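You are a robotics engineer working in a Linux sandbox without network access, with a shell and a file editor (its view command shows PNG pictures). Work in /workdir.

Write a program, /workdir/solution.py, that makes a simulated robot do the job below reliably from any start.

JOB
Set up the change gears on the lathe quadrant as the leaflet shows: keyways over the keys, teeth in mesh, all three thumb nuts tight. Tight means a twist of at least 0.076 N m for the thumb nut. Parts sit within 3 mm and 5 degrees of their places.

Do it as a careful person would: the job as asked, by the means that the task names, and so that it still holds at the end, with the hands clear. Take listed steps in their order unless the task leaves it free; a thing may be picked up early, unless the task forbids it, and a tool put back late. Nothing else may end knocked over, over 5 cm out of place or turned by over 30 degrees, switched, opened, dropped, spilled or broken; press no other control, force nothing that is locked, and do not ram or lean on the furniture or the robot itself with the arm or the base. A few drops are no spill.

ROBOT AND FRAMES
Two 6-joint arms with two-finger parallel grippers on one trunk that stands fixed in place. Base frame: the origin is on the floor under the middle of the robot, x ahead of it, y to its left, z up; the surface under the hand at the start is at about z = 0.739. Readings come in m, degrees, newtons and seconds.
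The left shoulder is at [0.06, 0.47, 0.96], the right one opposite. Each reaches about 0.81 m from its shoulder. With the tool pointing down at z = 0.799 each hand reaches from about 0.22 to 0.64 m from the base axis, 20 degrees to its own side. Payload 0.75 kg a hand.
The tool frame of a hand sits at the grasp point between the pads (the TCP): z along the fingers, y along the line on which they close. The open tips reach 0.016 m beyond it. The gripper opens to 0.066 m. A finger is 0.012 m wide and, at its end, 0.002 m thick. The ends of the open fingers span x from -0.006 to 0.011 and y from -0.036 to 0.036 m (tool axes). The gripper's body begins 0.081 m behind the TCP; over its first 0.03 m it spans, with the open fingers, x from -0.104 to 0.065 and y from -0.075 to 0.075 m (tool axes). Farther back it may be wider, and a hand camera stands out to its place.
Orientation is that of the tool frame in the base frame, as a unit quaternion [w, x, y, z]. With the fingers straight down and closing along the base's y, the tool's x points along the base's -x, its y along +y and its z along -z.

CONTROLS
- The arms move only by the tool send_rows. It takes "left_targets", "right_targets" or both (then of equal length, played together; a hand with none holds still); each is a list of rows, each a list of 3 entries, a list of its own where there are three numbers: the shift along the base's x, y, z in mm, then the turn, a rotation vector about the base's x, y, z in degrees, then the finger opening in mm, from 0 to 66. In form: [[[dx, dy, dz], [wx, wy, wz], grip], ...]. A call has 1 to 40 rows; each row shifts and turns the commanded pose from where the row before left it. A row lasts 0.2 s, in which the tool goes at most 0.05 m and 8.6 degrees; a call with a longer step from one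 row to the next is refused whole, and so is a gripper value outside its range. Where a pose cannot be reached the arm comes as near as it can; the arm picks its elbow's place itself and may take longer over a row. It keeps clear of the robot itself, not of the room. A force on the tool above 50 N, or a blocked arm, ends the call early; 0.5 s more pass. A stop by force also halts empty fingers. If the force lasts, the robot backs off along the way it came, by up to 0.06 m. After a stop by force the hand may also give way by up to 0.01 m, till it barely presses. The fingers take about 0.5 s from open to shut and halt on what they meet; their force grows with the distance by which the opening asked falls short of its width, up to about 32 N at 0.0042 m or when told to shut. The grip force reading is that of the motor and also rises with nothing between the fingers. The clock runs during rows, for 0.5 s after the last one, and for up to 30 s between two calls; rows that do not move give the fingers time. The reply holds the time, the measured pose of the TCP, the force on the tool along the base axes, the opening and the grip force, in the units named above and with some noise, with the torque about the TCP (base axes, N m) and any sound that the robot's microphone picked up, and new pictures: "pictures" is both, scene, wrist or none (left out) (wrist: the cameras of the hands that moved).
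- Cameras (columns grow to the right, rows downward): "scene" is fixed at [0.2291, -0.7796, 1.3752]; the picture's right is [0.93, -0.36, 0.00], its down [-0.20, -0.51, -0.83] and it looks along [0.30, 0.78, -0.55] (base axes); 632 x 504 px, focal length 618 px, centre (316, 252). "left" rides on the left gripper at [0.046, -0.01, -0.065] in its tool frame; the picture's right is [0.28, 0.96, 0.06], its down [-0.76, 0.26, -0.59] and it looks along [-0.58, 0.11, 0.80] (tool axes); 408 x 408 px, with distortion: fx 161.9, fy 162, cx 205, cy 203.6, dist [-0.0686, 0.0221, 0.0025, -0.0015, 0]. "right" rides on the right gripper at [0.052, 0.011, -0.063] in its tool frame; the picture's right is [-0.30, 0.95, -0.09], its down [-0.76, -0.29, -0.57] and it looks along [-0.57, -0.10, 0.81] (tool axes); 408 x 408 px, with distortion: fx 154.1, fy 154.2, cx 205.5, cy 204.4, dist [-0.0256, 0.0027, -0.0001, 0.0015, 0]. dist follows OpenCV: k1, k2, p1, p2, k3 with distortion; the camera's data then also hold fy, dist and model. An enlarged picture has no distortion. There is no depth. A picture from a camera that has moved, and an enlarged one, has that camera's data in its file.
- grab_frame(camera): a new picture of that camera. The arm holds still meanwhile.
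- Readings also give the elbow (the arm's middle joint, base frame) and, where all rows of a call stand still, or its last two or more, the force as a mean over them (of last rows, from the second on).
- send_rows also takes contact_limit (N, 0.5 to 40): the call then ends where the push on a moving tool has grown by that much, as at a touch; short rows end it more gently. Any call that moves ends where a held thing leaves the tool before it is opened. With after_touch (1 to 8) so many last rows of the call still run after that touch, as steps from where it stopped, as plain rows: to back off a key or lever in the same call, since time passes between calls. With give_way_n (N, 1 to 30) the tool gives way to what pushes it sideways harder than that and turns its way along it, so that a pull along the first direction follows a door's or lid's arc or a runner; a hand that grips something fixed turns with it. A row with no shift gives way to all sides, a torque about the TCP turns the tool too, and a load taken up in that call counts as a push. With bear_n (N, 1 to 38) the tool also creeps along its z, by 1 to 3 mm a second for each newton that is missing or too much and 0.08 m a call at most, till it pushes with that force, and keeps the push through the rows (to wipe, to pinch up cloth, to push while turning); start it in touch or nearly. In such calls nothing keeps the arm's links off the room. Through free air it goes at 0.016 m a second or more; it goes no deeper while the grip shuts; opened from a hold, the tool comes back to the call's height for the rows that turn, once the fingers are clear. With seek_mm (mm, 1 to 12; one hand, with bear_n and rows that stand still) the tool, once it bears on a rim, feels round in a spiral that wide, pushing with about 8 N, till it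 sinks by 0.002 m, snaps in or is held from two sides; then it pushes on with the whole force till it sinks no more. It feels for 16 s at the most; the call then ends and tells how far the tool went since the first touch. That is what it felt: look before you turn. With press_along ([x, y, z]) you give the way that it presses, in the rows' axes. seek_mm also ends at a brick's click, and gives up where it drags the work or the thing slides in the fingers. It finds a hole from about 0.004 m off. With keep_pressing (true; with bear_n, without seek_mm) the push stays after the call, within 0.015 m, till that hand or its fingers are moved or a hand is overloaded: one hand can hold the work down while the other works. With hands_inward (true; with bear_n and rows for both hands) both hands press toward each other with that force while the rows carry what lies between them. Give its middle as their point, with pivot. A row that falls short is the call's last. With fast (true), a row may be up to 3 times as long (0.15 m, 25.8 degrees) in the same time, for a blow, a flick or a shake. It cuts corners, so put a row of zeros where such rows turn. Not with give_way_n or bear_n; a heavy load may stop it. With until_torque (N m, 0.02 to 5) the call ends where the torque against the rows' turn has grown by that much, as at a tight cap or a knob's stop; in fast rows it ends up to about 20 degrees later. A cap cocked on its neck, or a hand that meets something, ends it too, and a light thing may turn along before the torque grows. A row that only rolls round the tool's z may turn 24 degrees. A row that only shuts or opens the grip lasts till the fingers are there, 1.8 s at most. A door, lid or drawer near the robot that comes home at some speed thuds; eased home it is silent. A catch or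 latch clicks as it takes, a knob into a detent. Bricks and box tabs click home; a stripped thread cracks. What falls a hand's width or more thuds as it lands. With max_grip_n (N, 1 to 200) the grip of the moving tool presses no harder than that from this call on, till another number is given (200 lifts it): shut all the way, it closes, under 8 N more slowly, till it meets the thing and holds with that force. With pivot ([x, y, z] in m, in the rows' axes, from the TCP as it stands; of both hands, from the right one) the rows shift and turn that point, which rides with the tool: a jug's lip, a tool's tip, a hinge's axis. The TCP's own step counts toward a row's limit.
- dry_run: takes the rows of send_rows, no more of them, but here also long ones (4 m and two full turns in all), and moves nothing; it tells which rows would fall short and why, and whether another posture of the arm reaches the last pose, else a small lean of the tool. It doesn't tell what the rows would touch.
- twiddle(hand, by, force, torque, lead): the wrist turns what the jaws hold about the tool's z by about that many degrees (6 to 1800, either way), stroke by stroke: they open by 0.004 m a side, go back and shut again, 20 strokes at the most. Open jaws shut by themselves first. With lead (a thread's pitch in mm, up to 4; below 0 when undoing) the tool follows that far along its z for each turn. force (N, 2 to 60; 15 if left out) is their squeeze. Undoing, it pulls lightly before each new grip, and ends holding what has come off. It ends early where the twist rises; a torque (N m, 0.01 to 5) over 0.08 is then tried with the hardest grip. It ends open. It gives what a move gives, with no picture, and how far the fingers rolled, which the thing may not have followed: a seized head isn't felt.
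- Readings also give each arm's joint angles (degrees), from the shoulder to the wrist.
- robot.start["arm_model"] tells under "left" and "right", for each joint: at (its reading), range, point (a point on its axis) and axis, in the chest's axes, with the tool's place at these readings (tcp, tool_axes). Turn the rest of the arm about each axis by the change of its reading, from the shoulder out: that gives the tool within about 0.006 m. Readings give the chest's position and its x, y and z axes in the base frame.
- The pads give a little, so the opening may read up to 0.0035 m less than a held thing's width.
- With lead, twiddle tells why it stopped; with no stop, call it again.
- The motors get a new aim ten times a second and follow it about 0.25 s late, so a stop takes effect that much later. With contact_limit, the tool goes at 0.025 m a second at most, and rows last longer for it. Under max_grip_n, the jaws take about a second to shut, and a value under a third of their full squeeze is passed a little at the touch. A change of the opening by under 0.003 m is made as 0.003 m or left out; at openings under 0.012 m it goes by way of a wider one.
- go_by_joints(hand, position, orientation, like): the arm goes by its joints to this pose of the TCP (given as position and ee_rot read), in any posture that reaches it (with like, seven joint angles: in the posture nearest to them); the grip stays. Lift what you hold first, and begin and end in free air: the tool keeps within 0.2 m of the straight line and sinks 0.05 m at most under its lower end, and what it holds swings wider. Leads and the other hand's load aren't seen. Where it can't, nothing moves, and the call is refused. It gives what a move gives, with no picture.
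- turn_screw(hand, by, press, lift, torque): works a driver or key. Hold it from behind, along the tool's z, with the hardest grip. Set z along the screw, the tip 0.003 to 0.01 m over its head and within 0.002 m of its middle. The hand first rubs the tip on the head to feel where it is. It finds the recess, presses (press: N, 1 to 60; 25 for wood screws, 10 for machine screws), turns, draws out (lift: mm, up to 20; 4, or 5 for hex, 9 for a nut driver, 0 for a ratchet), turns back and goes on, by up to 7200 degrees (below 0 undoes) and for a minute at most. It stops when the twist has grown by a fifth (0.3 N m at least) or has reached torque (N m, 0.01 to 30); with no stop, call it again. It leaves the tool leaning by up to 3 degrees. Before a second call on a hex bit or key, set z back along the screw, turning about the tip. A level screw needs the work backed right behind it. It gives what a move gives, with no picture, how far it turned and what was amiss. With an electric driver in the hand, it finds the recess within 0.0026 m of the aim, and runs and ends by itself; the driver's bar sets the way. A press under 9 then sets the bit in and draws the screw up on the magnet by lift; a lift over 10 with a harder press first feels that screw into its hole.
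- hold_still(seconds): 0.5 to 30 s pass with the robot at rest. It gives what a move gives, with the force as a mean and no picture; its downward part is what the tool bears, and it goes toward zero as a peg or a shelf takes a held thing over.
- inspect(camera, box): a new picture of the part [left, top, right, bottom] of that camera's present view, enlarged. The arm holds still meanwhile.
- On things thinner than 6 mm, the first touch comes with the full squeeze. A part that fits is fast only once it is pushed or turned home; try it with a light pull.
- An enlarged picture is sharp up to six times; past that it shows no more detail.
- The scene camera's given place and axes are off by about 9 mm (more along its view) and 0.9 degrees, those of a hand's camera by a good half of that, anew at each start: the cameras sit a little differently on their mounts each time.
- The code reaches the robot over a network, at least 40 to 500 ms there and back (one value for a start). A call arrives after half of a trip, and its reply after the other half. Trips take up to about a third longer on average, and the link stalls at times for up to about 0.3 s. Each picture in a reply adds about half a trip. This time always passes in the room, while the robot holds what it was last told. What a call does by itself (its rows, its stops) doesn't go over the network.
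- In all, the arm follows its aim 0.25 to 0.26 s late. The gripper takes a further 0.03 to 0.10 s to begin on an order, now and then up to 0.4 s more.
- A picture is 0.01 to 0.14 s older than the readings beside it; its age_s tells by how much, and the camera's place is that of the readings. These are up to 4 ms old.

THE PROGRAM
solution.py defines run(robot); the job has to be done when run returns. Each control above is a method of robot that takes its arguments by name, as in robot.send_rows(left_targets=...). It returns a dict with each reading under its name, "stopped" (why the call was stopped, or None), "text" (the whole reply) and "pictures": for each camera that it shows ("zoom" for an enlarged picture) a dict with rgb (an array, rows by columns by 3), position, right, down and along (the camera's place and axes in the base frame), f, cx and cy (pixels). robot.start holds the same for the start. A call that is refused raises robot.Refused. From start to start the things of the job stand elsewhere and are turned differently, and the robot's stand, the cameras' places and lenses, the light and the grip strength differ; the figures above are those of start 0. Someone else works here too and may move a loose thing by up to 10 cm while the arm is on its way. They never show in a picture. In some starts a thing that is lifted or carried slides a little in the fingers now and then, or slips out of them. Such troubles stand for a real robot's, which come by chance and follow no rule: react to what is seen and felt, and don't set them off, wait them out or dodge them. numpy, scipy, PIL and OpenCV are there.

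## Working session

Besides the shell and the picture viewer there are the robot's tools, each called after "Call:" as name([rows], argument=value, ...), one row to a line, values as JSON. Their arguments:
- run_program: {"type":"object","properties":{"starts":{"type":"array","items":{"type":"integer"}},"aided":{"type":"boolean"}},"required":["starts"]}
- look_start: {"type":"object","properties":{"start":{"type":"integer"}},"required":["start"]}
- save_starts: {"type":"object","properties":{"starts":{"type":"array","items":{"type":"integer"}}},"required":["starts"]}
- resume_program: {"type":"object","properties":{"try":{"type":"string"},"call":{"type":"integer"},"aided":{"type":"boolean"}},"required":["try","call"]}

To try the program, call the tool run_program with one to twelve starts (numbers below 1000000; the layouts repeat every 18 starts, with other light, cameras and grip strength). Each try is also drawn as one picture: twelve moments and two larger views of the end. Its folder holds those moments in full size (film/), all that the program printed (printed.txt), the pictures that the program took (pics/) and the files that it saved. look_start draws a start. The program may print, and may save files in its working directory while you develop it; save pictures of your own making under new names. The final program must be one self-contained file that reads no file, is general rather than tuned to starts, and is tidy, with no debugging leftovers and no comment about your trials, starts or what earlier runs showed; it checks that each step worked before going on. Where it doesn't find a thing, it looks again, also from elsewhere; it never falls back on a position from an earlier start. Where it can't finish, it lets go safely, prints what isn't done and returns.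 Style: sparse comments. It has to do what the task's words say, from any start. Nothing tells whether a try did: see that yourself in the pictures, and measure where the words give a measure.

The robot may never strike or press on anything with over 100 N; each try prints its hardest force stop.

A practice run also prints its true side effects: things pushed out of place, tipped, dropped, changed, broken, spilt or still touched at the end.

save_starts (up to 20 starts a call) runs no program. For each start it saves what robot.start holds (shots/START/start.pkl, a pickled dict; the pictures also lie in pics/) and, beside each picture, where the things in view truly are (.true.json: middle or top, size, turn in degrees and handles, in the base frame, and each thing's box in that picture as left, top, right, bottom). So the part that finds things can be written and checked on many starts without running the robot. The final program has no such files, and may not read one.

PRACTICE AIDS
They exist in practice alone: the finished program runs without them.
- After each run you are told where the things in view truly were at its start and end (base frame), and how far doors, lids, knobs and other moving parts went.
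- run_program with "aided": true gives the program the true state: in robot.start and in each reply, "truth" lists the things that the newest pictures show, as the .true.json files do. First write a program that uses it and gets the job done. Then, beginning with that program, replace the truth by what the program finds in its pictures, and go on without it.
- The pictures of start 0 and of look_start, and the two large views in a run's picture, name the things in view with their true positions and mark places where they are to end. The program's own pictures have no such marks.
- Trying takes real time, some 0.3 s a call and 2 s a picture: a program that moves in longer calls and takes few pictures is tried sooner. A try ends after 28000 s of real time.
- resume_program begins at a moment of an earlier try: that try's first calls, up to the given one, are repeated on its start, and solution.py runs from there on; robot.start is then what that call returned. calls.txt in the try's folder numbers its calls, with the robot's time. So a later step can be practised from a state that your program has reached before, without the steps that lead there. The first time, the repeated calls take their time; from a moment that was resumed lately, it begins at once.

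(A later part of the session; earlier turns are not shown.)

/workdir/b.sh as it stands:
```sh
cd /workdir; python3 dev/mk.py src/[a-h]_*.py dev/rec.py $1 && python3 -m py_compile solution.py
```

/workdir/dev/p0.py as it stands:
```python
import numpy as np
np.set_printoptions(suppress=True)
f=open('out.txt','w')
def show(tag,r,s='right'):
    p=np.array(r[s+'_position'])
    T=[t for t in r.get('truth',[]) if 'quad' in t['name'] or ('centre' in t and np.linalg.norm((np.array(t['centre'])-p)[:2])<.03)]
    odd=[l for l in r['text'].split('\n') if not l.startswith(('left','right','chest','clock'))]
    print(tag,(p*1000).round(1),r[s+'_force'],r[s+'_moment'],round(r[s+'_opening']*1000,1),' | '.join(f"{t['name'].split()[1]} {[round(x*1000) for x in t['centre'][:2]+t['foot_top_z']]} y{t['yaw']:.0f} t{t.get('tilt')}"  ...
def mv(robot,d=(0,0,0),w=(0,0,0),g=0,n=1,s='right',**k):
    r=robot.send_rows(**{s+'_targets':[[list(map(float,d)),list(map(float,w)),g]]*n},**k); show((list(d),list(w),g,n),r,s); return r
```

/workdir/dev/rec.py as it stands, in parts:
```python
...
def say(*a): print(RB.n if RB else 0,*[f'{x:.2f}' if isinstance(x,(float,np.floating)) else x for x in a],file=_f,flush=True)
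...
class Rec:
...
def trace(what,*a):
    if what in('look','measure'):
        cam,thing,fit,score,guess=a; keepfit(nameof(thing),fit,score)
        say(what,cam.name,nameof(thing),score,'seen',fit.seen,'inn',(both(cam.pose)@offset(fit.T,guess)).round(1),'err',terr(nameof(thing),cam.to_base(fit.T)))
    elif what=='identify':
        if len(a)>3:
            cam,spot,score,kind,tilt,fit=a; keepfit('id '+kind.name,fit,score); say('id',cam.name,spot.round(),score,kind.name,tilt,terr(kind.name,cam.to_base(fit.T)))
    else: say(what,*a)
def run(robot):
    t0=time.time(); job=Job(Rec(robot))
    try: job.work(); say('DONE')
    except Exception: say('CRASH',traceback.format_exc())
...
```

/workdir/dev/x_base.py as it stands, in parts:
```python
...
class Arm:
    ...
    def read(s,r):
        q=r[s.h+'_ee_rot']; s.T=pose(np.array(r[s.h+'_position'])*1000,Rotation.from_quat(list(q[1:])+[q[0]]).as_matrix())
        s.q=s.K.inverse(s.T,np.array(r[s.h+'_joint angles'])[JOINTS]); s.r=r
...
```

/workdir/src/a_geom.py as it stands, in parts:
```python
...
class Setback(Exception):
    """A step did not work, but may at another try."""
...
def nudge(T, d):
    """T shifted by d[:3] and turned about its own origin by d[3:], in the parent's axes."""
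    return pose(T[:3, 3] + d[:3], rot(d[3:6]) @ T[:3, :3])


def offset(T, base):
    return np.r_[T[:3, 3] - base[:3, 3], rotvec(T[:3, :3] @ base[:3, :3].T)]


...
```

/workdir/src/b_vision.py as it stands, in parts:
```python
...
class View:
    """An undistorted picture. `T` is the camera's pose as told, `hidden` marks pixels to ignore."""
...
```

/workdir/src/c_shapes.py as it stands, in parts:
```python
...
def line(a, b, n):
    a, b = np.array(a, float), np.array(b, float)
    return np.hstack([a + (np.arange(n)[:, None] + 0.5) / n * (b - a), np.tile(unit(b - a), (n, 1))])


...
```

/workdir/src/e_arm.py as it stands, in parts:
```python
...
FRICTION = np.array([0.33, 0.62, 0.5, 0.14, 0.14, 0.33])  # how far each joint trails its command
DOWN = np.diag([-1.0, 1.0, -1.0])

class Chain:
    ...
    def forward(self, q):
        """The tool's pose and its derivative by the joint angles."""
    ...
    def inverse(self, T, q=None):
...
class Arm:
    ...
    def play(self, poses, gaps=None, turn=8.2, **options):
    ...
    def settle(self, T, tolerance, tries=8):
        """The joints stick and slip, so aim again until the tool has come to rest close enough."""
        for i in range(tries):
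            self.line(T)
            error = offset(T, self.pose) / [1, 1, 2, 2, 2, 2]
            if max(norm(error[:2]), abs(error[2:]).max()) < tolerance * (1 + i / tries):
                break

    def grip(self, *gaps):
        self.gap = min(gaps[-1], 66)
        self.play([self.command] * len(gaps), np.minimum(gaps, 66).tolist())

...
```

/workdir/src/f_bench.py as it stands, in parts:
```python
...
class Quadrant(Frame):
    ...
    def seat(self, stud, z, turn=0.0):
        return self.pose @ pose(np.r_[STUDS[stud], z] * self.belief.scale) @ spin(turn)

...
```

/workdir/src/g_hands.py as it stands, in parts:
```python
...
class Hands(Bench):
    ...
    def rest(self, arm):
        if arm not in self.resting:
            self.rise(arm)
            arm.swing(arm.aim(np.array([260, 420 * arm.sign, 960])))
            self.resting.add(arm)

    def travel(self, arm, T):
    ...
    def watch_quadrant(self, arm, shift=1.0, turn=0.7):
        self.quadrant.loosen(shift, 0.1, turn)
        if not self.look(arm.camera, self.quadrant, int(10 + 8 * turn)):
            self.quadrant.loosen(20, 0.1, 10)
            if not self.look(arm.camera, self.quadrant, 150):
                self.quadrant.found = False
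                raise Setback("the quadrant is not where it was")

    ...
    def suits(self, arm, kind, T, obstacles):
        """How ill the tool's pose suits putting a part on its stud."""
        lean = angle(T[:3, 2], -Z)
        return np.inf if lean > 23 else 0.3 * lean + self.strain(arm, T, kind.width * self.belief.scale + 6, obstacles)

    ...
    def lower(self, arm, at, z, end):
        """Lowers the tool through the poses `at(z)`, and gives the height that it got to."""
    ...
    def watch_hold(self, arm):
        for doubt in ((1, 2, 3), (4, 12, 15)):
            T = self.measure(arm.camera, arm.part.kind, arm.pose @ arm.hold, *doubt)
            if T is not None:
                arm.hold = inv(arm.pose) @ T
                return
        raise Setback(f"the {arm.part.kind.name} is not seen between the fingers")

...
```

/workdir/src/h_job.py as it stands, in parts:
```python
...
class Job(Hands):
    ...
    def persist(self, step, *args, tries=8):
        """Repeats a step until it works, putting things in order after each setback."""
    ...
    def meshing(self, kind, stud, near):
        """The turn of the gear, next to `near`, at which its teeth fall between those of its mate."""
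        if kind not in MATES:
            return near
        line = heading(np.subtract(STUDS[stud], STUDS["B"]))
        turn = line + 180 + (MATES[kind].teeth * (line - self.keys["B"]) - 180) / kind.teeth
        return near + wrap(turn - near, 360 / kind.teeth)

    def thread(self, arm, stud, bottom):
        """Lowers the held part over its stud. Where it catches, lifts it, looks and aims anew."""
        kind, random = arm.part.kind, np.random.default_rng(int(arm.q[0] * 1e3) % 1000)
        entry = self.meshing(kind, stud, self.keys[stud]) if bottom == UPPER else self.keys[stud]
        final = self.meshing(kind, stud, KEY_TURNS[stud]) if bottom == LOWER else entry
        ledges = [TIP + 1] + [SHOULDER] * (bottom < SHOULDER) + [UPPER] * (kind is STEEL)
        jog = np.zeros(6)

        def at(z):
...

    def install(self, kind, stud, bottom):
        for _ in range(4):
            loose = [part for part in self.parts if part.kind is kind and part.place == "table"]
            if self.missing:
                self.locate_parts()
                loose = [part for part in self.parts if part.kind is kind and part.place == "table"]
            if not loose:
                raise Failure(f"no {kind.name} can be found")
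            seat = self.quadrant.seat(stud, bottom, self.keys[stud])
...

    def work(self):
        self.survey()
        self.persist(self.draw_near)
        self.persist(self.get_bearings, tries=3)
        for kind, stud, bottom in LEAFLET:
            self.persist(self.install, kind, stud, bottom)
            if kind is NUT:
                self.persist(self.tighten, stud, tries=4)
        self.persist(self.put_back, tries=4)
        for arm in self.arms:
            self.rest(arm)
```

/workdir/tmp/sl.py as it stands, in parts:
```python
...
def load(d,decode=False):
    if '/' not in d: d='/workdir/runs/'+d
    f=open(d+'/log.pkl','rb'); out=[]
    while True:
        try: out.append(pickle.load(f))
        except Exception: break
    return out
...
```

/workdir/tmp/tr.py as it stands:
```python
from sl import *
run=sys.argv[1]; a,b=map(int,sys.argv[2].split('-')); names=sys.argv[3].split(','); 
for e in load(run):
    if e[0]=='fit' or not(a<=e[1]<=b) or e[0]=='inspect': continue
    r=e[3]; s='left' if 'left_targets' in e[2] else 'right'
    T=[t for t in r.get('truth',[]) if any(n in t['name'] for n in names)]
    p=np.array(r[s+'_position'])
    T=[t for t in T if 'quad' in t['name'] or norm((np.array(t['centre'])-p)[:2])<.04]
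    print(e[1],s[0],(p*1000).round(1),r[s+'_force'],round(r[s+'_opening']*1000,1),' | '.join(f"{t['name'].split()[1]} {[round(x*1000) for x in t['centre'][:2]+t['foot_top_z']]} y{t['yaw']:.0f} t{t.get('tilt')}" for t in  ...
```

```bash
cd /workdir; ls runs; for f in dev/x2.py dev/x3.py dev/x4.py; do echo "## $f"; cut -c1-170 $f | head -24; done
```

```text
002_start0
003_start0
005_start0
006_start0
007_start0
008_start0
008_start12
008_start3
009_start0
009_start5
010_start0
011_start0
012_start0
013_start0
014_start0
015_start0
016_start0
017_start0
018_start0
019_start0
020_start0
021_start1
021_start10
021_start12
021_start13
021_start14
021_start3
021_start4
021_start9
022_start0
022_start12
023_start2
024_start2
025_start2
026_start2
027_start2
## dev/x2.py
#---
def run(robot):
    rb=Rec(robot); rng=np.random.default_rng(0); D=[]
    try:
        h,sg='right',-1; A=Arm(rb,h)
        for roll in (0,100):
          T=A.ori([360,sg*120,880],0,roll); A.swing(T); q0=A.K.inverse(A.cmd,A.q)
          for j in range(6):
            st=[.1,.15,.15,.1,.1,.15][j]; x=0
            for k in [1]*12+[-1]*18+[1]*6:
                x+=k*st; qc=q0+x*np.eye(6)[j]; A.send([A.K.forward(qc)[0]],1); D.append((roll,j,qc,A.q,A.T,A.r))
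    finally: pickle.dump(D,open('D.pkl','wb'))
## dev/x3.py
#---
def run(robot):
    rb=Rec(robot); rng=np.random.default_rng(0); D=[]
    try:
        h,sg='right',-1; A=Arm(rb,h)
        for roll in (0,-100,100):
          T=A.ori([360,sg*120,880],0,roll); A.swing(T); A.send([T],2); say('roll',roll,offset(A.T,T))
        def trial(name,f,n=7):
            es=[]
            for i in range(n): f(i); es.append(offset(A.T,T))
            es=np.array(es)[1:]; say(name,'mean',es.mean(0),'sd',es.std(0))
        sh=lambda *d:nudge(T,np.r_[d,0,0,0])
        trial('zero',lambda i:A.send([],3))
        trial('tiny',lambda i:A.send([sh(.001*i,0,0),sh(0,.001*i,0),sh(0,0,0)]))
        trial('.1',lambda i:A.send([sh(.1,0,0),sh(0,.1,0),sh(0,0,0)]))
        trial('1',lambda i:A.send([sh(1,0,0),sh(0,1,0),sh(0,0,0)]))
        for n in(1,4,12):
            trial('up20 n%d'%n,lambda i:A.send([sh(0,0,20)]*2+[sh(0,0,20*(1-(k+1)/n)) for k in range(n)],1))
        q0=A.K.inverse(T,A.q); F=lambda dq:A.K.forward(q0+dq)[0]; d=np.array([1.2,-2,1.8,1.2,1.2,1.5])
        for n in(1,2,4,8,16):
            trial('joint n%d'%n,lambda i:A.send([F(d)]*3+[F(d*(1-(k+1)/n)) for k in range(n)],1))
        for n in(4,8):
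            trial('joint3 n%d'%n,lambda i:A.send([F(3*d)]*3+[F(3*d*(1-(k+1)/n)) for k in range(n)],1))
        trial('dither',lambda i:A.send([F(PLAY*(-1)**k*(1-(k+1)/16)*1.2) for k in range(16)],1))
## dev/x4.py
#---
def run(robot):
    rb=Rec(robot); rng=np.random.default_rng(0); D=[]
    h,sg='right',-1; A=Arm(rb,h)
    for par in [(0,1,1),(0,1,.6),(.3,.15,.5),(.3,.3,.5),(.45,.1,.3),(.45,.2,.3),(.45,.4,.5),(.6,.3,.25)]:
        A.hs,A.thr,A.al=par; E=[]; rng=np.random.default_rng(0)
        for k in range(4):
            T=A.ori(np.array([360,sg*150,920])+rng.uniform(-1,1,3)*[60,120,10],0,rng.uniform(-100,100)); A.swing(T)
            for dz in(0,20,5):
                T=nudge(T,np.r_[0,0,-dz,0,0,0]); es=[]
                for i in range(7): A.line(T,v=5); es.append(offset(T,A.P))
                E.append(es)
        E=np.array(E); lat=norm(E[...,:2],axis=2); ok=(lat<.5)&(abs(E[...,2])<.8)&(norm(E[...,3:],axis=2)<.7)
        say(par,'lat',lat.mean(0),'z',abs(E[...,2]).mean(0),'ok',np.maximum.accumulate(ok,1).mean(0))
```

```bash
cd /workdir; grep -l dither runs/*/out.txt | xargs cat | sed 's/  */ /g' | cut -c1-170; ls runs/01*/D.pkl
```

```text
roll 0 [ 0.2 -3.3 -2. -1.05 0.91 -0.19]
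roll -100 [-3.2 -3.8 1.8 -0.63 0.81 0.07]
roll 100 [-2.1 -4. 0.7 -0.87 0.71 0.14]
zero mean [-2.4 -4.4 0.7 -1.06 0.89 0.14] sd [0. 0. 0. 0. 0. 0.]
tiny mean [-2.4 -4.4 0.7 -1.06 0.89 0.14] sd [0. 0. 0. 0. 0. 0.]
.1 mean [-2.93 -5.22 0.6 -1.28 0.98 0.14] sd [0.05 0.04 0. 0.01 0.05 0. ]
1 mean [-2.82 -5.02 0.93 -1.26 0.96 0.14] sd [0.11 0.11 0.15 0.04 0.04 0. ]
up20 n1 mean [-0.27 -2.15 7.27 -0.57 0.45 0.14] sd [0.85 0.93 0.63 0.04 0.06 0. ]
up20 n4 mean [-0.73 -2.63 7.55 -0.55 0.39 0.14] sd [0.29 0.39 0.52 0.06 0.02 0. ]
up20 n12 mean [-0.68 -2.53 4.63 -0.59 0.44 0.36] sd [0.25 0.32 1.17 0.06 0.06 0. ]
joint n1 mean [-4.3 -5.45 0.75 -1.08 1.05 0.31] sd [0.82 1.28 0.44 0.07 0.1 0.06]
joint n2 mean [-4.7 -5.05 0.32 -1.19 1.24 0.33] sd [0.56 0.73 1.09 0.11 0.12 0.1 ]
joint n4 mean [-4.3 -4.02 0.12 -1.1 1.25 0.28] sd [0.76 0.39 0.77 0.1 0.07 0.16]
joint n8 mean [-4.6 -3.48 2. -1.17 0.99 0.33] sd [0.65 0.69 0.86 0.18 0.28 0.08]
joint n16 mean [-5.55 -5.33 -0.85 -1.21 1.16 0.49] sd [0.37 0.41 1.06 0.14 0.12 0.07]
joint3 n4 mean [-5.37 -7.22 -2.47 -1.25 1.35 0.61] sd [0.68 0.83 0.68 0.06 0.14 0.1 ]
joint3 n8 mean [-5.57 -7.67 -1.63 -1.23 1.21 0.47] sd [0.47 0.26 0.47 0.1 0.06 0.09]
dither mean [-2.4 -5.88 -5.45 -1.42 1.1 0.55] sd [0.99 0.7 1.16 0.17 0.14 0.09]
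[[-6.1 -6. -3.5 -3.3 -4.1 -4.4 -3.5 -4.2 -3.7 -2.6 -2.2 -1.1]
 [-4.3 -6.2 -5.8 -5.5 -5.1 -4.7 -5.7 -5.1 -4.6 -3.6 -4.7 -4.9]
 [-3.6 -2.1 -2.8 -3. -3.4 -3.6 -3.6 -3.6 -4.1 -2.8 -3.9 -3.3]]
[[-5. -4.6 -2.7 -2.8 -2.9 -3. -1. -1.7 -0.7 0.1 0.4 1.3]
 [-4.8 -4.3 -4.3 -3.6 -4. -5.3 -4.7 -4.4 -3.9 -4.1 -5.4 -3.7]
 [-2.3 -1.8 -2.1 -2. -1.8 -1.6 -1.3 -1.3 -1.7 -1.3 -1.6 -0.1]]
runs/010_start0/D.pkl
```

```bash
cd /workdir/tmp; cat > t4.py <<'E'
from sl import *
D=pickle.load(open('../runs/010_start0/D.pkl','rb'))
for roll in (0,100):
  for j in range(5):
    d=[x for x in D if x[0]==roll and x[1]==j]
    P=np.array([x[4][:3,3] for x in d]); P=P-P.mean(0); u=np.linalg.svd(P)[2]
    print(roll,j,'off-axis sd %.2f'%(P@u[1]).std(),' '.join('%.1f'%v for v in np.diff(P@u[0])).replace('-0.0','.').replace('0.0','.').replace('0.','.'))
E
python3 t4.py
```

```text
0 0 off-axis sd 1.05 -.1 . .1 .8 1.7 .1 1.2 . 1.3 .1 1.3 . . -.1 . . -.3 -1.5 -.1 -1.2 . . -1.5 -1.4 . -1.0 -1.2 -.2 -1.1 .1 . . . . .1
0 1 off-axis sd 0.77 -.2 1.7 . . .4 4.2 .8 1.2 . 2.4 . .3 .2 .3 -.5 .2 .2 -.4 . -.5 .1 -.9 -.8 -.6 -.4 -1.6 -1.1 -2.0 -1.7 -.5 -.5 1.3 . . .
0 2 off-axis sd 0.50 .7 -.2 1.7 -.2 1.2 1.5 . 1.9 1.7 2.9 .5 .3 -.5 .1 -1.1 -1.7 -1.1 -1.5 -.5 -3.2 . .1 -2.1 .1 -2.0 -1.8 -1.3 -1.5 -.5 . -1.2 . 1.0 1.0 2.4
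0 3 off-axis sd 0.84 . .7 -.1 . .5 . . .7 . 1.1 . . . -.1 -.3 . -1.6 -.1 . . . -.7 . -1.2 .1 -.5 . . . . . . . . .
0 4 off-axis sd 0.24 . 1.4 . . -.1 . .4 . .8 .1 . . . .2 . -.6 . -.1 -1.6 . .1 -.6 . . -.1 . . -1.0 -1.1 . -.4 . -.2 .1 2.0
100 0 off-axis sd 0.79 . .6 .9 1.6 1.2 -.1 1.6 . 2.2 .6 .5 -.1 . -.4 . . .2 -1.2 . -1.0 -1.4 -.9 . -1.1 -1.1 . -1.5 -.7 -.6 .1 . . . . .6
100 1 off-axis sd 0.67 . 2.1 .4 3.7 -.1 1.5 .7 .3 3.4 .9 -.1 . -.1 -.1 . -.2 .1 .1 -.6 -.6 .2 .1 -1.3 -2.1 -2.8 -.4 -.6 -2.0 . -.1 .8 .3 . .2 .
100 2 off-axis sd 0.50 -.4 .5 .8 1.8 .3 .6 3.4 .6 . .2 .4 . .7 -.1 -.1 -.4 -2.8 -.1 -.9 -.1 -1.4 -1.2 -.1 -.3 -1.3 -.2 -3.6 -2.2 -.1 -.2 -.3 1.4 -.2 .1 2.4
100 3 off-axis sd 0.41 . .8 . . 1.0 . . . 1.3 . . . . . . . . -2.0 . . . . . -1.5 .1 .2 .1 -1.5 -.1 . . .9 -.1 . .
100 4 off-axis sd 0.50 1.7 -.7 . .7 . . 1.9 .1 -.1 . 2.2 .1 -.5 -1.4 -.3 . . -.5 -.4 . -2.0 .1 . -.5 -.7 -.4 . . . . . . . . 1.4
```

```bash
cd /workdir
python3 - <<'E'
import re
def sub(f,a,b):
    s=open(f).read(); assert s.count(a)==1,(f,a,s.count(a)); open(f,'w').write(s.replace(a,b))
open('tmp/ed.py','w').write('''import glob
def path(f): return glob.glob(f'/workdir/src/{f}_*.py')[0] if len(f)==1 else '/workdir/'+f
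def sub(f,a,b):
    f=path(f); s=open(f).read(); assert s.count(a)==1,(f,a,s.count(a)); open(f,'w').write(s.replace(a,b))
def between(f,a,z,b):
    f=path(f); s=open(f).read(); assert s.count(a)==1,(f,a,s.count(a)); i=s.index(a); j=s.index(z,i+1) if z else len(s); open(f,'w').write(s[:i]+b+s[j:])
''')
import sys; sys.path.insert(0,'tmp')
from ed import *
sub('e','''    def grip(self, *gaps):''','''    def bear(self, T, stir, twist=0.0):
        """Presses down lightly at `T` while the wrist circles the fingertips."""
        q = self.chain.inverse(T, self.q + self.offsets) - self.offsets + self.bias + PRESS
        k = np.linspace(0, 1, 24)
        sway = np.c_[1.3 * stir * np.cos(25 * k), 0.8 * stir * np.sin(25 * k), twist * np.sin(4 * np.pi * k)]
        self.play([self.chain.forward(q + np.r_[0, 0, 0, d])[0] for d in sway * np.sin(np.pi * k)[:, None]])

    def grip(self, *gaps):''')
sub('e','''DOWN = np.diag''','''PRESS = np.array([0, 1.05, 0.25, 0, 0, 0])  # and how far it has to lead for a light push downward
DOWN = np.diag''')
sub('g','np.inf if lean > 23 else 0.3 * lean','np.inf if lean > 8 else lean')
between('h','    def thread(','    def install(','''    def coax(self, arm, T, twist):
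        """Stirs a part that has caught at `T`. Gives how far that let it sink."""
        lead = np.zeros(6)
        for stir in (0.7, 1.0, 1.3):
            arm.bear(nudge(T, lead), stir, twist)
            error = offset(arm.pose, T)
            trace("coax", stir, error.round(1))
            if error[2] < -1.2:
                return -error[2]
            lead[:2] -= 0.6 * error[:2]
        return 0

    def thread(self, arm, stud, bottom):
        """Lowers the held part over its stud. Where it stays caught, lifts it, looks and aims anew."""
        kind = arm.part.kind
        entry = self.meshing(kind, stud, self.keys[stud]) if bottom == UPPER else self.keys[stud]
        final = self.meshing(kind, stud, KEY_TURNS[stud]) if bottom == LOWER else entry

        def at(z):
            return self.quadrant.seat(stud, z, np.interp(z, [UPPER + 3, SHOULDER - 4], [final, entry])) @ inv(arm.hold)

        z = TIP + 12
        self.travel(arm, at(z))
        for attempt in range(8):
            self.watch_hold(arm)
            self.watch_quadrant(arm)
            z = min(z, TIP + 3)
            arm.settle(at(z), 0.6, 4)
            trace("ledge", z, offset(arm.pose, at(z)).round(1))
            sunk = True
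            while sunk:
                z = self.lower(arm, at, z, bottom - 3)
                trace("thread", kind.name, stud, attempt, z, bottom)
                if z < bottom + 1.3:
                    return
                sunk = self.coax(arm, at(z), min(attempt, 4))
                z -= sunk
            z += 4
            arm.line(at(z), learn=0)
        raise Setback(f"the {kind.name} does not go over stud {stud}")

''')
between('h','    def work(',None,'''    def steps(self):
        steps = [(self.survey,), (self.draw_near,), (self.get_bearings,)]
        for kind, stud, bottom in LEAFLET:
            steps += [(self.install, kind, stud, bottom)] + [(self.tighten, stud)] * (kind is NUT)
        return steps + [(self.put_back,)]
''')
between('dev/rec.py','def run(robot)',None,'''class _P(pickle.Pickler):
    def persistent_id(s,o):
        if isinstance(o,Rec): return 'RB'
        if o is RB.Refused: return 'RB.Refused'
        if isinstance(o,Kind) or (isinstance(o,type) and globals().get(o.__name__) is o): return next(k for k,v in globals().items() if v is o)
class _U(pickle.Unpickler):
    def persistent_load(s,k): return eval(k)
View.__getstate__=lambda s:{k:v for k,v in s.__dict__.items() if k in('q','T','f','c','size','n')}
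class Abort(BaseException): pass
JOB=None; STEP=0; RESUME=None; MAXSET=3; NSET=0; LAST=99; SCRIPT=None
def checkpoint(tag):
    with open(f'ck{RB.n}.pkl','wb') as f: _P(f).dump((JOB,STEP))
    say('CK',tag)
_thread=Job.thread
def _th(s,*a): checkpoint('thread'); return _thread(s,*a)
Job.thread=_th
def run(robot):
    global JOB,STEP
    t0=time.time(); Rec(robot); first=0
    if RESUME: JOB,first=_U(open('/workdir/runs/%s/ck%d.pkl'%RESUME,'rb')).load(); RB.n=RESUME[1]
    else: JOB=Job(RB)
    try:
        if SCRIPT: STEP=first; SCRIPT(JOB)
        else:
            for STEP,step in list(enumerate(JOB.steps()))[first:LAST+1]:
                checkpoint(f'{STEP} '+' '.join(getattr(x,'__name__',None) or getattr(x,'name',None) or str(x) for x in step)); JOB.persist(*step)
            for arm in JOB.arms: JOB.rest(arm)
        say('DONE')
    except (Exception,Abort): say('CRASH',traceback.format_exc()[-900:])
    say('time',time.time()-t0)
''')
sub('dev/rec.py','''    else: say(what,*a)''','''    else: say(what,*a)
    if what=='SETBACK':
        global NSET; NSET+=1
        if NSET>=MAXSET: raise Abort()''')
E
sh b.sh
```

```text
(no output)
```

Call:
run_program(starts=[2,6], aided=true)

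```text
start 2: the program ran to its end; ended at 1529 s after 734 calls; force stops 0; side effects: gears wheel is still touched; picture: runs/028_start2/film.png
truly, at the start (base frame, m): lathe quadrant middle [0.555, 0.04, 0.764], turned -82.0 degrees; keyed bush middle [0.48, 0.45, 0.762], turned -2.0 degrees; keyed bush middle [0.608, 0.499, 0.751], turned -20.0 degrees; keyed bush middle [0.444, 0.3, 0.762], turned -52.0 degrees; small steel gear middle [0.615, 0.409, 0.762], turned 41.0 degrees; large iron gear middle [0.649, -0.223, 0.762], turned -72.0 degrees; small brass gear middle [0.624, -0.134, 0.762], turned -156.0 degrees; large fibre gear middle [0.606, 0.317, 0.762], turned -90.0 degrees; gear spacer middle [0.537, 0.37, 0.762], turned 175.0 degrees; gear spacer middle [0.565, -0.198, 0.762], turned -164.0 degrees; thumb nut middle [0.468, -0.148, 0.757], turned -142.0 degrees; thumb nut middle [0.635, -0.343, 0.746], turned -58.0 degrees; thumb nut middle [0.503, -0.287, 0.757], turned -172.0 degrees
truly, at the end (base frame, m): lathe quadrant middle [0.296, -0.016, 0.764], turned -84.0 degrees; keyed bush middle [0.307, 0.019, 0.77], turned -83.0 degrees; keyed bush middle [0.289, -0.026, 0.77], turned -87.0 degrees; keyed bush middle [0.286, 0.063, 0.772], turned -88.0 degrees; small steel gear middle [0.286, 0.063, 0.773], turned -87.0 degrees; large iron gear middle [0.307, 0.019, 0.766], turned -83.0 degrees; small brass gear middle [0.62, -0.136, 0.762], turned -157.0 degrees; large fibre gear middle [0.606, 0.317, 0.762], turned -90.0 degrees; gear spacer middle [0.537, 0.37, 0.762], turned 175.0 degrees; gear spacer middle [0.56, -0.199, 0.762], turned -165.0 degrees; thumb nut middle [0.463, -0.147, 0.757], turned -143.0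 degrees; thumb nut middle [0.635, -0.343, 0.746], turned -58.0 degrees; thumb nut middle [0.496, -0.287, 0.757], turned -173.0 degrees; brown postal box left front ear middle [0.278, -0.662, 0.74], turned to 0.0 degrees (shut 90.0, open 0.0); brown postal box left side middle [0.369, -0.658, 0.74], turned to 0.0 degrees (shut 90.0, open 0.0); brown postal box left back ear middle [0.459, -0.656, 0.74], turned to 0.0 degrees (shut 90.0, open 0.0)
truly, parts that move: brown postal box left front ear turns from 90 (shut) to 0 (open) degrees: 0 at the start, 0 to 0 on the way, 0 at the end; brown postal box left side turns from 90 (shut) to 0 (open) degrees: 0 at the start, 0 to 0 on the way, 0 at the end; brown postal box left back ear turns from 90 (shut) to 0 (open) degrees: 0 at the start, 0 to 0 on the way, 0 at the end

start 6: the program ran to its end; ended at 802 s after 508 calls; force stops 0; side effects: gears wheel is still touched; picture: runs/028_start6/film.png
truly, at the start (base frame, m): lathe quadrant middle [0.596, -0.023, 0.772], turned -73.0 degrees; keyed bush middle [0.604, 0.424, 0.76], turned 38.0 degrees; keyed bush middle [0.541, 0.129, 0.76], turned -5.0 degrees; keyed bush middle [0.437, 0.231, 0.773], turned -34.0 degrees; small steel gear middle [0.59, 0.332, 0.775], turned 154.0 degrees; large iron gear middle [0.588, 0.229, 0.775], turned 136.0 degrees; small brass gear middle [0.617, -0.223, 0.775], turned -58.0 degrees; large fibre gear middle [0.646, -0.322, 0.775], turned -107.0 degrees; gear spacer middle [0.507, 0.282, 0.775], turned 1.0 degrees; gear spacer middle [0.553, -0.296, 0.775], turned -163.0 degrees; thumb nut middle [0.444, -0.256, 0.768], turned 163.0 degrees; thumb nut middle [0.471, -0.422, 0.768], turned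 45.0 degrees; thumb nut middle [0.538, -0.223, 0.768], turned -117.0 degrees; gear parts board middle [0.562, -0.293, 0.762], turned -73.0 degrees
truly, at the end (base frame, m): lathe quadrant middle [0.304, -0.028, 0.772], turned -87.0 degrees; keyed bush middle [0.297, -0.037, 0.777], turned -90.0 degrees; keyed bush middle [0.315, 0.003, 0.777], turned -88.0 degrees; keyed bush middle [0.299, 0.042, 0.777], turned -88.0 degrees; small steel gear middle [0.59, 0.332, 0.775], turned 154.0 degrees; large iron gear middle [0.315, 0.002, 0.783], turned -87.0 degrees; small brass gear middle [0.617, -0.223, 0.775], turned -58.0 degrees; large fibre gear middle [0.646, -0.322, 0.775], turned -107.0 degrees; gear spacer middle [0.506, 0.283, 0.775], turned 1.0 degrees; gear spacer middle [0.553, -0.296, 0.775], turned -163.0 degrees; thumb nut middle [0.444, -0.256, 0.768], turned 163.0 degrees; thumb nut middle [0.471, -0.422, 0.768], turned 45.0 degrees; thumb nut middle [0.538, -0.223, 0.768], turned -117.0 degrees; gear parts board middle [0.517, 0.282, 0.762], turned -91.0 degrees; gear parts board middle [0.562, -0.293, 0.762], turned -73.0 degrees; brown postal box left front ear middle [0.268, -0.764, 0.751], turned to 0.0 degrees (shut 90.0, open 0.0)
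truly, parts that move: brown postal box left back ear turns from 90 (shut) to 0 (open) degrees: 0 at the start, 0 to 0 on the way, 0 at the end; brown postal box left front ear turns from 90 (shut) to 0 (open) degrees: 0 at the start, 0 to 0 on the way, 0 at the end
```

```bash
cd /workdir; for s in 2 6; do echo "== $s"; tmp/o 028_start$s 'CK|thread|coax|SETB|VERIFY|plan|time' | cut -c1-110 | awk '/coax/{c++; if(c>28) next} /thread/{t++; if(t>30) next} {print}'; done
```

```text
== 2
0 CK 0 survey
66 CK 1 draw_near
103 CK 2 get_bearings
127 CK 3 install bush A 16.4
129 plan bush left 0.02 [(0, 0.7, -4), (0, 0.8, -1)]
142 CK thread
151 thread bush A 0 40.40 16.40
152 coax 0.70 [-0.6 2.6 -5. 0.4 0.2 0. ]
159 thread bush A 0 16.87 16.40
165 VERIFY bush A [-0.29 0.31 1.24 0.14 0.07 0.32]
165 CK 4 install bush B 16.4
168 plan bush left 0.07 [(0, 0.71, 15), (0, 0.89, -10)]
185 CK thread
197 thread bush B 0 40.97 16.40
198 coax 0.70 [-0.9 2.9 -5.3 0.6 0.2 0.1]
202 thread bush B 0 25.42 16.40
203 coax 0.70 [-0.5 1.7 -4. 0. 0.4 0.3]
206 thread bush B 0 16.59 16.40
212 VERIFY bush B [-0.11 0.18 0.73 0.08 -0.01 0.03]
212 CK 5 install bush C 16.4
215 plan bush left 5.64 [(0, 0.92, -1), (0, 0.94, -2)]
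230 CK thread
239 thread bush C 0 43.82 16.40
240 coax 0.70 [-1.2 1.6 -4. 0.4 0.1 -0.1]
248 thread bush C 0 16.53 16.40
254 VERIFY bush C [-0.3 0.06 0.5 0.07 0.04 -2.13]
254 CK 6 install iron gear B 19.4
258 plan iron gear right 37.50 [(25, 0.9, 8)]
287 plan iron gear right 0.84 [(0, 0.5, -64), (0, 0.88, 11)]
307 CK thread
319 thread iron gear B 0 41.47 19.40
320 coax 0.70 [-0.2 0.3 -1.7 -0.1 -0.1 -0. ]
321 thread iron gear B 0 40.03 19.40
322 coax 0.70 [-0. 0.3 -0.6 -0.1 -0.1 -0. ]
323 coax 1.00 [-0.4 -0.2 -1.7 -0.2 -0.1 0.1]
324 thread iron gear B 0 38.47 19.40
325 coax 0.70 [-0.6 -0.4 -0.9 -0.1 -0.1 0. ]
326 coax 1.00 [-0.8 -1.2 -1.1 -0.4 0.2 -0.1]
327 coax 1.30 [-0.8 1. -1.6 -0.2 0. 0. ]
328 thread iron gear B 0 37.03 19.40
329 coax 0.70 [-1. 0.6 -0.5 -0. -0. 0. ]
330 coax 1.00 [-0.5 -0. -1.1 -0.1 0.1 -0.1]
331 coax 1.30 [-0.7 -0. -1.5 -0.2 0. 0.1]
332 thread iron gear B 0 35.71 19.40
333 coax 0.70 [-0.9 -0.1 -0.1 -0.1 -0.1 -0.1]
334 coax 1.00 [-0.5 0.5 -0.2 -0.1 -0.1 0. ]
335 coax 1.30 [-0.5 0.3 -0.5 -0.1 -0.2 0.1]
344 thread iron gear B 1 37.26 19.40
345 coax 0.70 [-0.7 -1.5 -2.9 -0.2 0.1 0.2]
346 thread iron gear B 1 34.64 19.40
347 coax 0.70 [-0.8 -0.8 -0.2 -0.2 -0.1 0.2]
348 coax 1.00 [-0.9 -0.5 -0.2 -0.2 0.1 0.1]
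349 coax 1.30 [-0.6 0.4 -0.2 -0.3 -0.1 0.4]
355 thread iron gear B 2 35.71 19.40
356 coax 0.70 [-0.8 -1.2 -1.2 -0.3 0.2 -0.1]
357 thread iron gear B 2 34.97 19.40
358 coax 0.70 [-0.7 -0.6 -0.5 -0.2 -0.1 0. ]
359 coax 1.00 [-0.8 -0.5 -0.5 -0.2 -0.1 0.2]
360 coax 1.30 [-0.5 -0.5 -0.5 -0.1 0.1 0.1]
368 thread iron gear B 3 37.00 19.40
369 coax 0.70 [-0.9 -1. -1.3 0. -0.1 0. ]
370 thread iron gear B 3 36.02 19.40
371 coax 0.70 [-1.3 -1.1 -0.9 -0.2 -0.2 0.4]
372 coax 1.00 [-1.7 -1.4 -1.6 -0.2 0.1 0.4]
373 thread iron gear B 3 34.57 19.40
374 coax 0.70 [-0.6 -0.9 -0.3 -0.1 0. -0. ]
382 thread iron gear B 4 36.64 19.40
384 thread iron gear B 4 35.57 19.40
387 thread iron gear B 4 34.22 19.40
397 thread iron gear B 5 35.87 19.40
399 thread iron gear B 5 34.64 19.40
402 thread iron gear B 5 34.06 19.40
411 thread iron gear B 6 35.05 19.40
424 SETBACK the iron gear does not go over stud B
437 plan iron gear right 0.09 [(0, 0.5, -15), (0, 0.88, 11)]
484 VERIFY iron gear B [-0.14 -0.06 0.87 -0.42 0.44 0.59]
484 CK 7 install steel gear A 19.4
488 plan steel gear left 3.62 [(0, 0.93, 68), (0, 0.8, -4)]
608 SETBACK the steel gear does not go over stud A
622 plan steel gear left 0.02 [(0, 0.52, 2), (0, 0.79, -4)]
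734 SETBACK the steel gear does not go over stud A
 trace("SETBACK", setback)
734 time 2321.54
== 6
0 CK 0 survey
66 CK 1 draw_near
107 CK 2 get_bearings
130 CK 3 install bush A 16.4
133 plan bush left 0.07 [(0, 0.73, 15), (0, 0.81, -11)]
145 CK thread
153 thread bush A 0 48.69 16.40
154 coax 0.70 [-1.3 1.8 -5. 0.6 0.3 0. ]
163 thread bush A 0 17.00 16.40
169 VERIFY bush A [-0.07 0.16 0.43 0.03 0.1 -1.04]
169 CK 4 install bush B 16.4
173 SETBACK a bush is not where it was
183 plan bush left 0.36 [(0, 0.87, 30), (0, 0.88, -32)]
200 CK thread
212 thread bush B 0 40.08 16.40
213 coax 0.70 [-0.6 2.4 -5.7 0.7 -0. -0.2]
219 thread bush B 0 16.42 16.40
225 VERIFY bush B [0.03 0.27 0.43 -0.04 0.08 2.58]
225 CK 5 install bush C 16.4
229 plan bush left 2.37 [(0, 0.89, 17), (0, 0.93, -52)]
246 CK thread
258 thread bush C 0 39.31 16.40
259 coax 0.70 [-1.1 3. -6.8 0.6 0.4 0. ]
265 thread bush C 0 16.59 16.40
271 VERIFY bush C [0.13 0.06 0.3 -0.05 0.01 -2.61]
271 CK 6 install iron gear B 19.4
275 plan iron gear left 10.70 [(5, 0.92, 144), (5, 0.91, -35)]
289 CK thread
303 thread iron gear B 0 36.43 19.40
304 coax 0.70 [-0.3 0.5 0.1 0.1 -0.2 -0.1]
305 coax 1.00 [0. 0.2 -0. 0. 0. -0. ]
306 coax 1.30 [-0.1 0.6 -0.5 0.2 0. -0.1]
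315 thread iron gear B 1 34.92 19.40
316 coax 0.70 [-0.1 0.2 0.2 0. -0. -0.1]
317 coax 1.00 [-0.3 0.5 0.1 0. 0.2 -0.2]
318 coax 1.30 [-0.1 0.7 -0.1 0.2 -0. -0.2]
326 thread iron gear B 2 34.06 19.40
327 coax 0.70 [-0. 0.1 0.2 0.1 0.3 -0.3]
328 coax 1.00 [-0. -0.1 0. -0. 0. -0.5]
329 coax 1.30 [0.1 0.1 -0.2 -0.1 -0. -0.6]
338 thread iron gear B 3 33.79 19.40
339 coax 0.70 [0.1 0. 0.4 0.2 0.1 -0.6]
340 coax 1.00 [0.2 0. 0.3 0.1 0.2 -0.5]
341 coax 1.30 [0. 0.3 -0. 0.3 0.1 -0.4]
348 thread iron gear B 4 33.24 19.40
349 coax 0.70 [0.2 0.3 0.5 0.4 0.2 -0.7]
350 coax 1.00 [0.1 0.2 0.4 0.4 0. -0.7]
351 coax 1.30 [0.3 0. 0.1 0.4 0. -0.7]
358 thread iron gear B 5 33.12 19.40
359 coax 0.70 [0.3 0.2 0.4 0.2 0.1 -0.4]
360 coax 1.00 [0.2 0.1 0.1 0.2 -0.1 -0.4]
361 coax 1.30 [0.3 0. -0.1 0.2 -0.1 -0.5]
368 thread iron gear B 6 32.60 19.40
369 coax 0.70 [0.3 -0.1 0.4 0.2 0.1 -0.6]
370 coax 1.00 [0.4 -0.3 0.3 0.3 -0. -0.6]
371 coax 1.30 [0.3 -0.3 -0. 0.2 -0. -0.5]
378 thread iron gear B 7 32.38 19.40
379 coax 0.70 [0. 0.1 0.4 0.2 -0. -0.5]
380 coax 1.00 [0.1 -0. 0.2 0.2 -0.1 -0.5]
381 coax 1.30 [0.2 -0.2 -0. 0.2 -0.1 -0.9]
382 SETBACK the iron gear does not go over stud B
396 plan iron gear left 0.16 [(0, 0.5, 24), (0, 0.89, -17)]
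412 CK thread
427 thread iron gear B 0 30.06 19.40
428 coax 0.70 [0.3 0. 0.1 -0.2 -0. 0.2]
436 thread iron gear B 1 30.31 19.40
447 thread iron gear B 2 30.09 19.40
458 thread iron gear B 3 29.65 19.40
470 thread iron gear B 4 29.91 19.40
483 thread iron gear B 5 29.53 19.40
493 thread iron gear B 6 29.21 19.40
504 thread iron gear B 7 28.90 19.40
508 SETBACK the iron gear does not go over stud B
508 CRASH ); return _thread(s,*a)
 File "solution.py", line 1421, in thread
 trace("SETBACK", setback)
508 time 1144.72
```

```bash
cd /workdir/tmp; python3 tr.py 028_start6 299-308 iron,bush | cut -c1-150;  python3 tr.py 028_start6 422-431 iron,bush | cut -c1-150; echo; python3 tr.py 028_start2 317-336 iron,bush | cut -c1-150; python3 tr.py 028_start2 468-481 iron,bush | cut -c1-150; ./o 028_start2 'thread|coax' | awk '$1>490 && $1<545'
```

```text
299 l [311.6 -12.7 816. ] [-1.4, 3.1, 1.4] 52.5 bush [297, -41, 766, 788] y-90 t0 | bush [316, -2, 766, 788] y-85 t0 | iron [316, -5, 796, 806] y-86 t
300 l [310.9 -11.4 811.1] [1.8, -3.0, 2.6] 52.5 bush [297, -41, 766, 788] y-90 t0 | bush [316, -2, 766, 788] y-85 t0 | iron [315, -4, 791, 801] y-86 t
301 l [311.5 -11.1 807.9] [-7.5, 14.4, 1.0] 52.5 bush [297, -41, 766, 788] y-90 t0 | bush [315, -2, 766, 788] y-85 t0 | iron [315, -3, 788, 797] y-86 
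302 l [311.9 -10.9 805.8] [2.9, -7.5, 6.7] 52.5 bush [297, -41, 766, 788] y-90 t0 | bush [316, -2, 766, 788] y-85 t0 | iron [316, -3, 784, 797] y-85 t
303 l [311.8 -10.6 804. ] [-0.4, -1.0, 7.8] 52.5 bush [297, -41, 766, 788] y-90 t0 | bush [316, -2, 766, 788] y-87 t0 | iron [316, -3, 783, 795] y-88 
304 l [311.3 -10.3 803.8] [-0.5, 2.4, 4.7] 52.5 bush [297, -41, 766, 788] y-90 t0 | bush [315, -2, 766, 788] y-85 t0 | iron [315, -2, 782, 795] y-86 t
305 l [311.6 -10.6 803.7] [-1.4, 1.7, 6.6] 52.5 bush [297, -41, 766, 788] y-90 t0 | bush [316, -2, 766, 788] y-85 t0 | iron [316, -3, 782, 794] y-86 t
306 l [311.5 -10.2 803.2] [2.7, -6.0, 7.7] 52.5 bush [296, -41, 766, 788] y-90 t0 | bush [315, -2, 766, 788] y-86 t0 | iron [315, -2, 782, 794] y-86 t
307 l [311.4 -10.3 803.9] [7.3, -13.3, -6.0] 52.5 bush [296, -41, 766, 788] y-90 t0 | bush [315, -2, 767, 789] y-86 t0 | iron [315, -2, 782, 794] y-86
422 l [312.9  -9.6 806. ] [1.4, -3.5, 0.9] 52.4 bush [297, -39, 766, 788] y-90 t0 | bush [315, 0, 775, 798] y-85 t2 | iron [315, 0, 788, 799] y-85 t2
423 l [312.6  -9.5 801.2] [-5.6, 9.5, 2.4] 52.4 bush [297, -39, 766, 788] y-90 t0 | bush [315, 0, 770, 793] y-85 t2 | iron [315, 0, 783, 795] y-85 t2
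424 l [313.1 -10.  801.1] [-2.4, 3.6, 1.9] 52.4 bush [297, -39, 766, 788] y-90 t0 | bush [316, 0, 770, 793] y-85 t1 | iron [316, -1, 783, 794] y-85 t1
425 l [313.7 -10.8 797.1] [0.9, -0.1, 5.8] 52.4 bush [297, -40, 766, 788] y-90 t0 | bush [316, -1, 766, 789] y-87 t1 | iron [316, -2, 780, 790] y-86 t
426 l [313.7 -11.  797. ] [3.6, -5.4, 9.4] 52.4 bush [297, -40, 766, 788] y-90 t0 | bush [316, -1, 766, 789] y-88 t1 | iron [316, -2, 780, 790] y-87 t
427 l [313.9 -11.3 797. ] [-1.8, 3.7, 10.6] 52.4 bush [298, -41, 766, 788] y-90 t0 | bush [316, -2, 766, 788] y-88 t1 | iron [316, -2, 780, 790] y-87 
428 l [313.9 -11.3 796.8] [-0.3, 0.7, 10.9] 52.4 bush [298, -41, 766, 788] y-90 t0 | bush [316, -2, 766, 788] y-87 t0 | iron [316, -2, 780, 789] y-87 
429 l [313.8 -11.  796.6] [-4.2, 6.9, 9.0] 52.4 bush [298, -41, 766, 788] y-90 t0 | bush [316, -2, 766, 788] y-88 t0 | iron [316, -2, 780, 789] y-87 t
430 l [313.7 -10.9 796.3] [1.8, -3.8, 12.2] 52.4 bush [297, -40, 766, 788] y-90 t0 | bush [316, -1, 766, 788] y-88 t0 | iron [316, -2, 779, 789] y-87 
431 l [313.6 -10.6 796.6] [0.7, -1.9, -4.1] 52.4 bush [297, -40, 766, 788] y-90 t0 | bush [316, -1, 766, 788] y-87 t0 | iron [316, -2, 780, 789] y-86 

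317 r [309.3   5.2 807.8] [-5.1, -9.6, 0.5] 59.2 bush [310, 0, 758, 782] y-86 t0 | iron [312, 2, 786, 798] y-86 t1
318 r [309.9   5.8 804.4] [0.2, 1.1, 1.9] 59.2 bush [310, 0, 758, 782] y-86 t0 | iron [312, 2, 782, 794] y-86 t1
319 r [309.7   6.  803.8] [-6.7, -11.7, 4.7] 59.2 bush [310, 1, 758, 782] y-86 t0 | iron [312, 2, 782, 794] y-86 t1
320 r [308.2   5.2 802.3] [2.7, 7.1, 5.4] 59.2 bush [310, 1, 758, 782] y-86 t0 | iron [310, 1, 780, 792] y-86 t1
321 r [308.2   5.3 802.3] [0.8, 2.6, 6.8] 59.2 bush [310, 1, 758, 782] y-86 t0 | iron [310, 1, 780, 792] y-86 t1
322 r [308.4   5.2 801.9] [2.2, 3.4, 6.9] 59.2 bush [310, 1, 758, 782] y-86 t0 | iron [310, 1, 779, 793] y-86 t3
323 r [308.    4.7 800.8] [-0.4, -1.5, 2.6] 59.2 bush [310, 0, 758, 782] y-86 t0 | iron [310, 1, 777, 792] y-86 t3
324 r [308.4   5.1 800.7] [-2.0, -5.8, 5.6] 59.2 bush [310, 1, 758, 782] y-86 t0 | iron [310, 1, 777, 792] y-86 t3
325 r [307.9   4.5 799.9] [-3.4, -7.4, 3.6] 59.2 bush [310, 0, 758, 782] y-86 t0 | iron [310, 1, 777, 792] y-86 t3
326 r [307.6   3.7 799.7] [-0.5, -3.1, 5.8] 59.2 bush [310, 0, 758, 782] y-87 t0 | iron [310, 0, 776, 791] y-86 t3
327 r [307.6   5.9 799.3] [-0.1, -0.2, 3.2] 59.2 bush [310, 2, 758, 782] y-87 t0 | iron [310, 2, 776, 791] y-86 t3
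328 r [307.8   6.2 799.2] [2.0, 3.6, 7.6] 59.2 bush [310, 2, 758, 782] y-87 t0 | iron [310, 2, 776, 791] y-86 t3
329 r [307.5   5.5 798.9] [-4.6, -6.7, 3.6] 59.2 bush [310, 1, 758, 782] y-87 t0 | iron [310, 2, 776, 790] y-86 t3
330 r [308.    4.9 798.3] [2.5, 4.6, 5.5] 59.2 bush [310, 1, 758, 782] y-87 t0 | iron [310, 1, 775, 790] y-86 t3
331 r [307.8   4.9 797.9] [2.3, 4.2, 4.9] 59.2 bush [310, 1, 758, 782] y-87 t0 | iron [310, 1, 775, 789] y-86 t3
332 r [307.9   5.  797.8] [0.0, 0.8, 5.7] 59.2 bush [310, 1, 758, 782] y-87 t0 | iron [310, 1, 775, 789] y-86 t3
333 r [307.6   4.8 797.9] [-3.5, -7.2, 3.9] 59.2 bush [309, 1, 758, 782] y-87 t0 | iron [309, 1, 775, 789] y-86 t3
334 r [308.    5.4 797.8] [-3.1, -4.5, 4.0] 59.2 bush [310, 1, 758, 782] y-87 t0 | iron [310, 2, 775, 789] y-86 t3
335 r [308.    5.2 797.5] [-2.6, -7.6, 3.9] 59.2 bush [310, 1, 758, 782] y-87 t0 | iron [310, 2, 774, 789] y-86 t3
336 r [307.8   5.5 799.6] [0.6, 1.7, -7.1] 59.2 bush [310, 1, 760, 784] y-87 t0 | iron [310, 2, 776, 791] y-86 t3
468 r [307.9   6.7 782.8] [-4.8, -11.3, 6.6] 59.2 bush [309, 3, 757, 783] y-86 t1 | iron [309, 3, 763, 776] y-86 t2
469 r [308.2   7.2 782.7] [2.4, 4.2, 8.6] 59.2 bush [309, 3, 757, 783] y-86 t1 | iron [309, 3, 763, 776] y-86 t2
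470 r [308.5   8.2 782.5] [0.8, 0.3, 13.4] 59.2 bush [310, 4, 758, 782] y-86 t0 | iron [310, 4, 763, 776] y-86 t1
471 r [308.6   8.5 782.2] [-2.8, -5.5, 12.4] 59.2 bush [310, 4, 758, 782] y-85 t0 | iron [310, 4, 763, 775] y-86 t1
472 r [308.6   8.5 781.6] [1.2, 1.4, 13.1] 59.2 bush [310, 4, 758, 782] y-85 t0 | iron [310, 4, 763, 775] y-86 t1
473 r [308.5   8.1 781.1] [3.2, 7.0, 11.7] 59.2 bush [310, 4, 758, 782] y-86 t0 | iron [310, 4, 762, 774] y-86 t1
474 r [308.7   8.3 781.1] [-4.0, -9.2, 12.7] 59.2 bush [310, 4, 758, 782] y-86 t0 | iron [310, 4, 762, 774] y-86 t1
475 r [308.6   8.5 780.8] [0.5, -0.5, 12.4] 59.2 bush [310, 4, 758, 782] y-86 t0 | iron [310, 4, 762, 774] y-86 t1
476 r [308.6   8.2 780.2] [2.5, 2.3, 11.2] 59.2 bush [310, 4, 758, 782] y-85 t0 | iron [310, 4, 761, 773] y-85 t1
477 r [308.3   7.8 779.5] [-1.7, -3.1, 11.6] 59.2 bush [310, 4, 758, 782] y-86 t0 | iron [310, 4, 760, 773] y-86 t1
478 r [308.6   8.4 779.8] [-6.2, -12.4, 13.1] 59.2 bush [310, 5, 758, 782] y-86 t0 | iron [310, 5, 760, 773] y-86 t1
479 r [308.5   8.4 779.8] [-1.8, -3.5, 7.1] 59.2 bush [310, 5, 758, 782] y-86 t0 | iron [310, 5, 760, 773] y-85 t1
480 r [308.9   8.8 777.9] [2.3, 3.3, 2.1] 66.0 bush [310, 5, 758, 782] y-85 t0 | iron [310, 5, 760, 773] y-85 t1
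481 r [306.1   6.8 818.3] [0.5, -1.1, -4.9] 66.0 bush [310, 5, 758, 782] y-85 t0 | iron [310, 5, 760, 773] y-85 t1
505 CK thread
519 thread steel gear A 0 39.43 19.40
520 coax 0.70 [-0.9 1.8 -1.2 0.2 0.2 -0.1]
521 coax 1.00 [-1.5 2.1 -2.5 0.5 0.1 -0.1]
522 thread steel gear A 0 37.15 19.40
523 coax 0.70 [-1.1 1.6 -0.9 0.2 0.1 0. ]
524 coax 1.00 [-1.1 1.9 -1.3 0.4 0. -0.1]
525 thread steel gear A 0 36.11 19.40
526 coax 0.70 [-0.6 0.8 -0.7 -0.1 -0.2 -0.1]
527 coax 1.00 [-0.5 1.4 -0.9 0.1 -0. -0.1]
528 coax 1.30 [-0.3 1.2 -1.2 0.3 -0.1 -0.2]
538 thread steel gear A 1 34.70 19.40
539 coax 0.70 [-0.8 1.1 -0.3 0.3 0. -0.3]
540 coax 1.00 [-0.6 1. -0.5 0.5 0.1 -0.2]
541 coax 1.30 [-0.4 0.7 -0.7 0.6 -0. -0.4]
```

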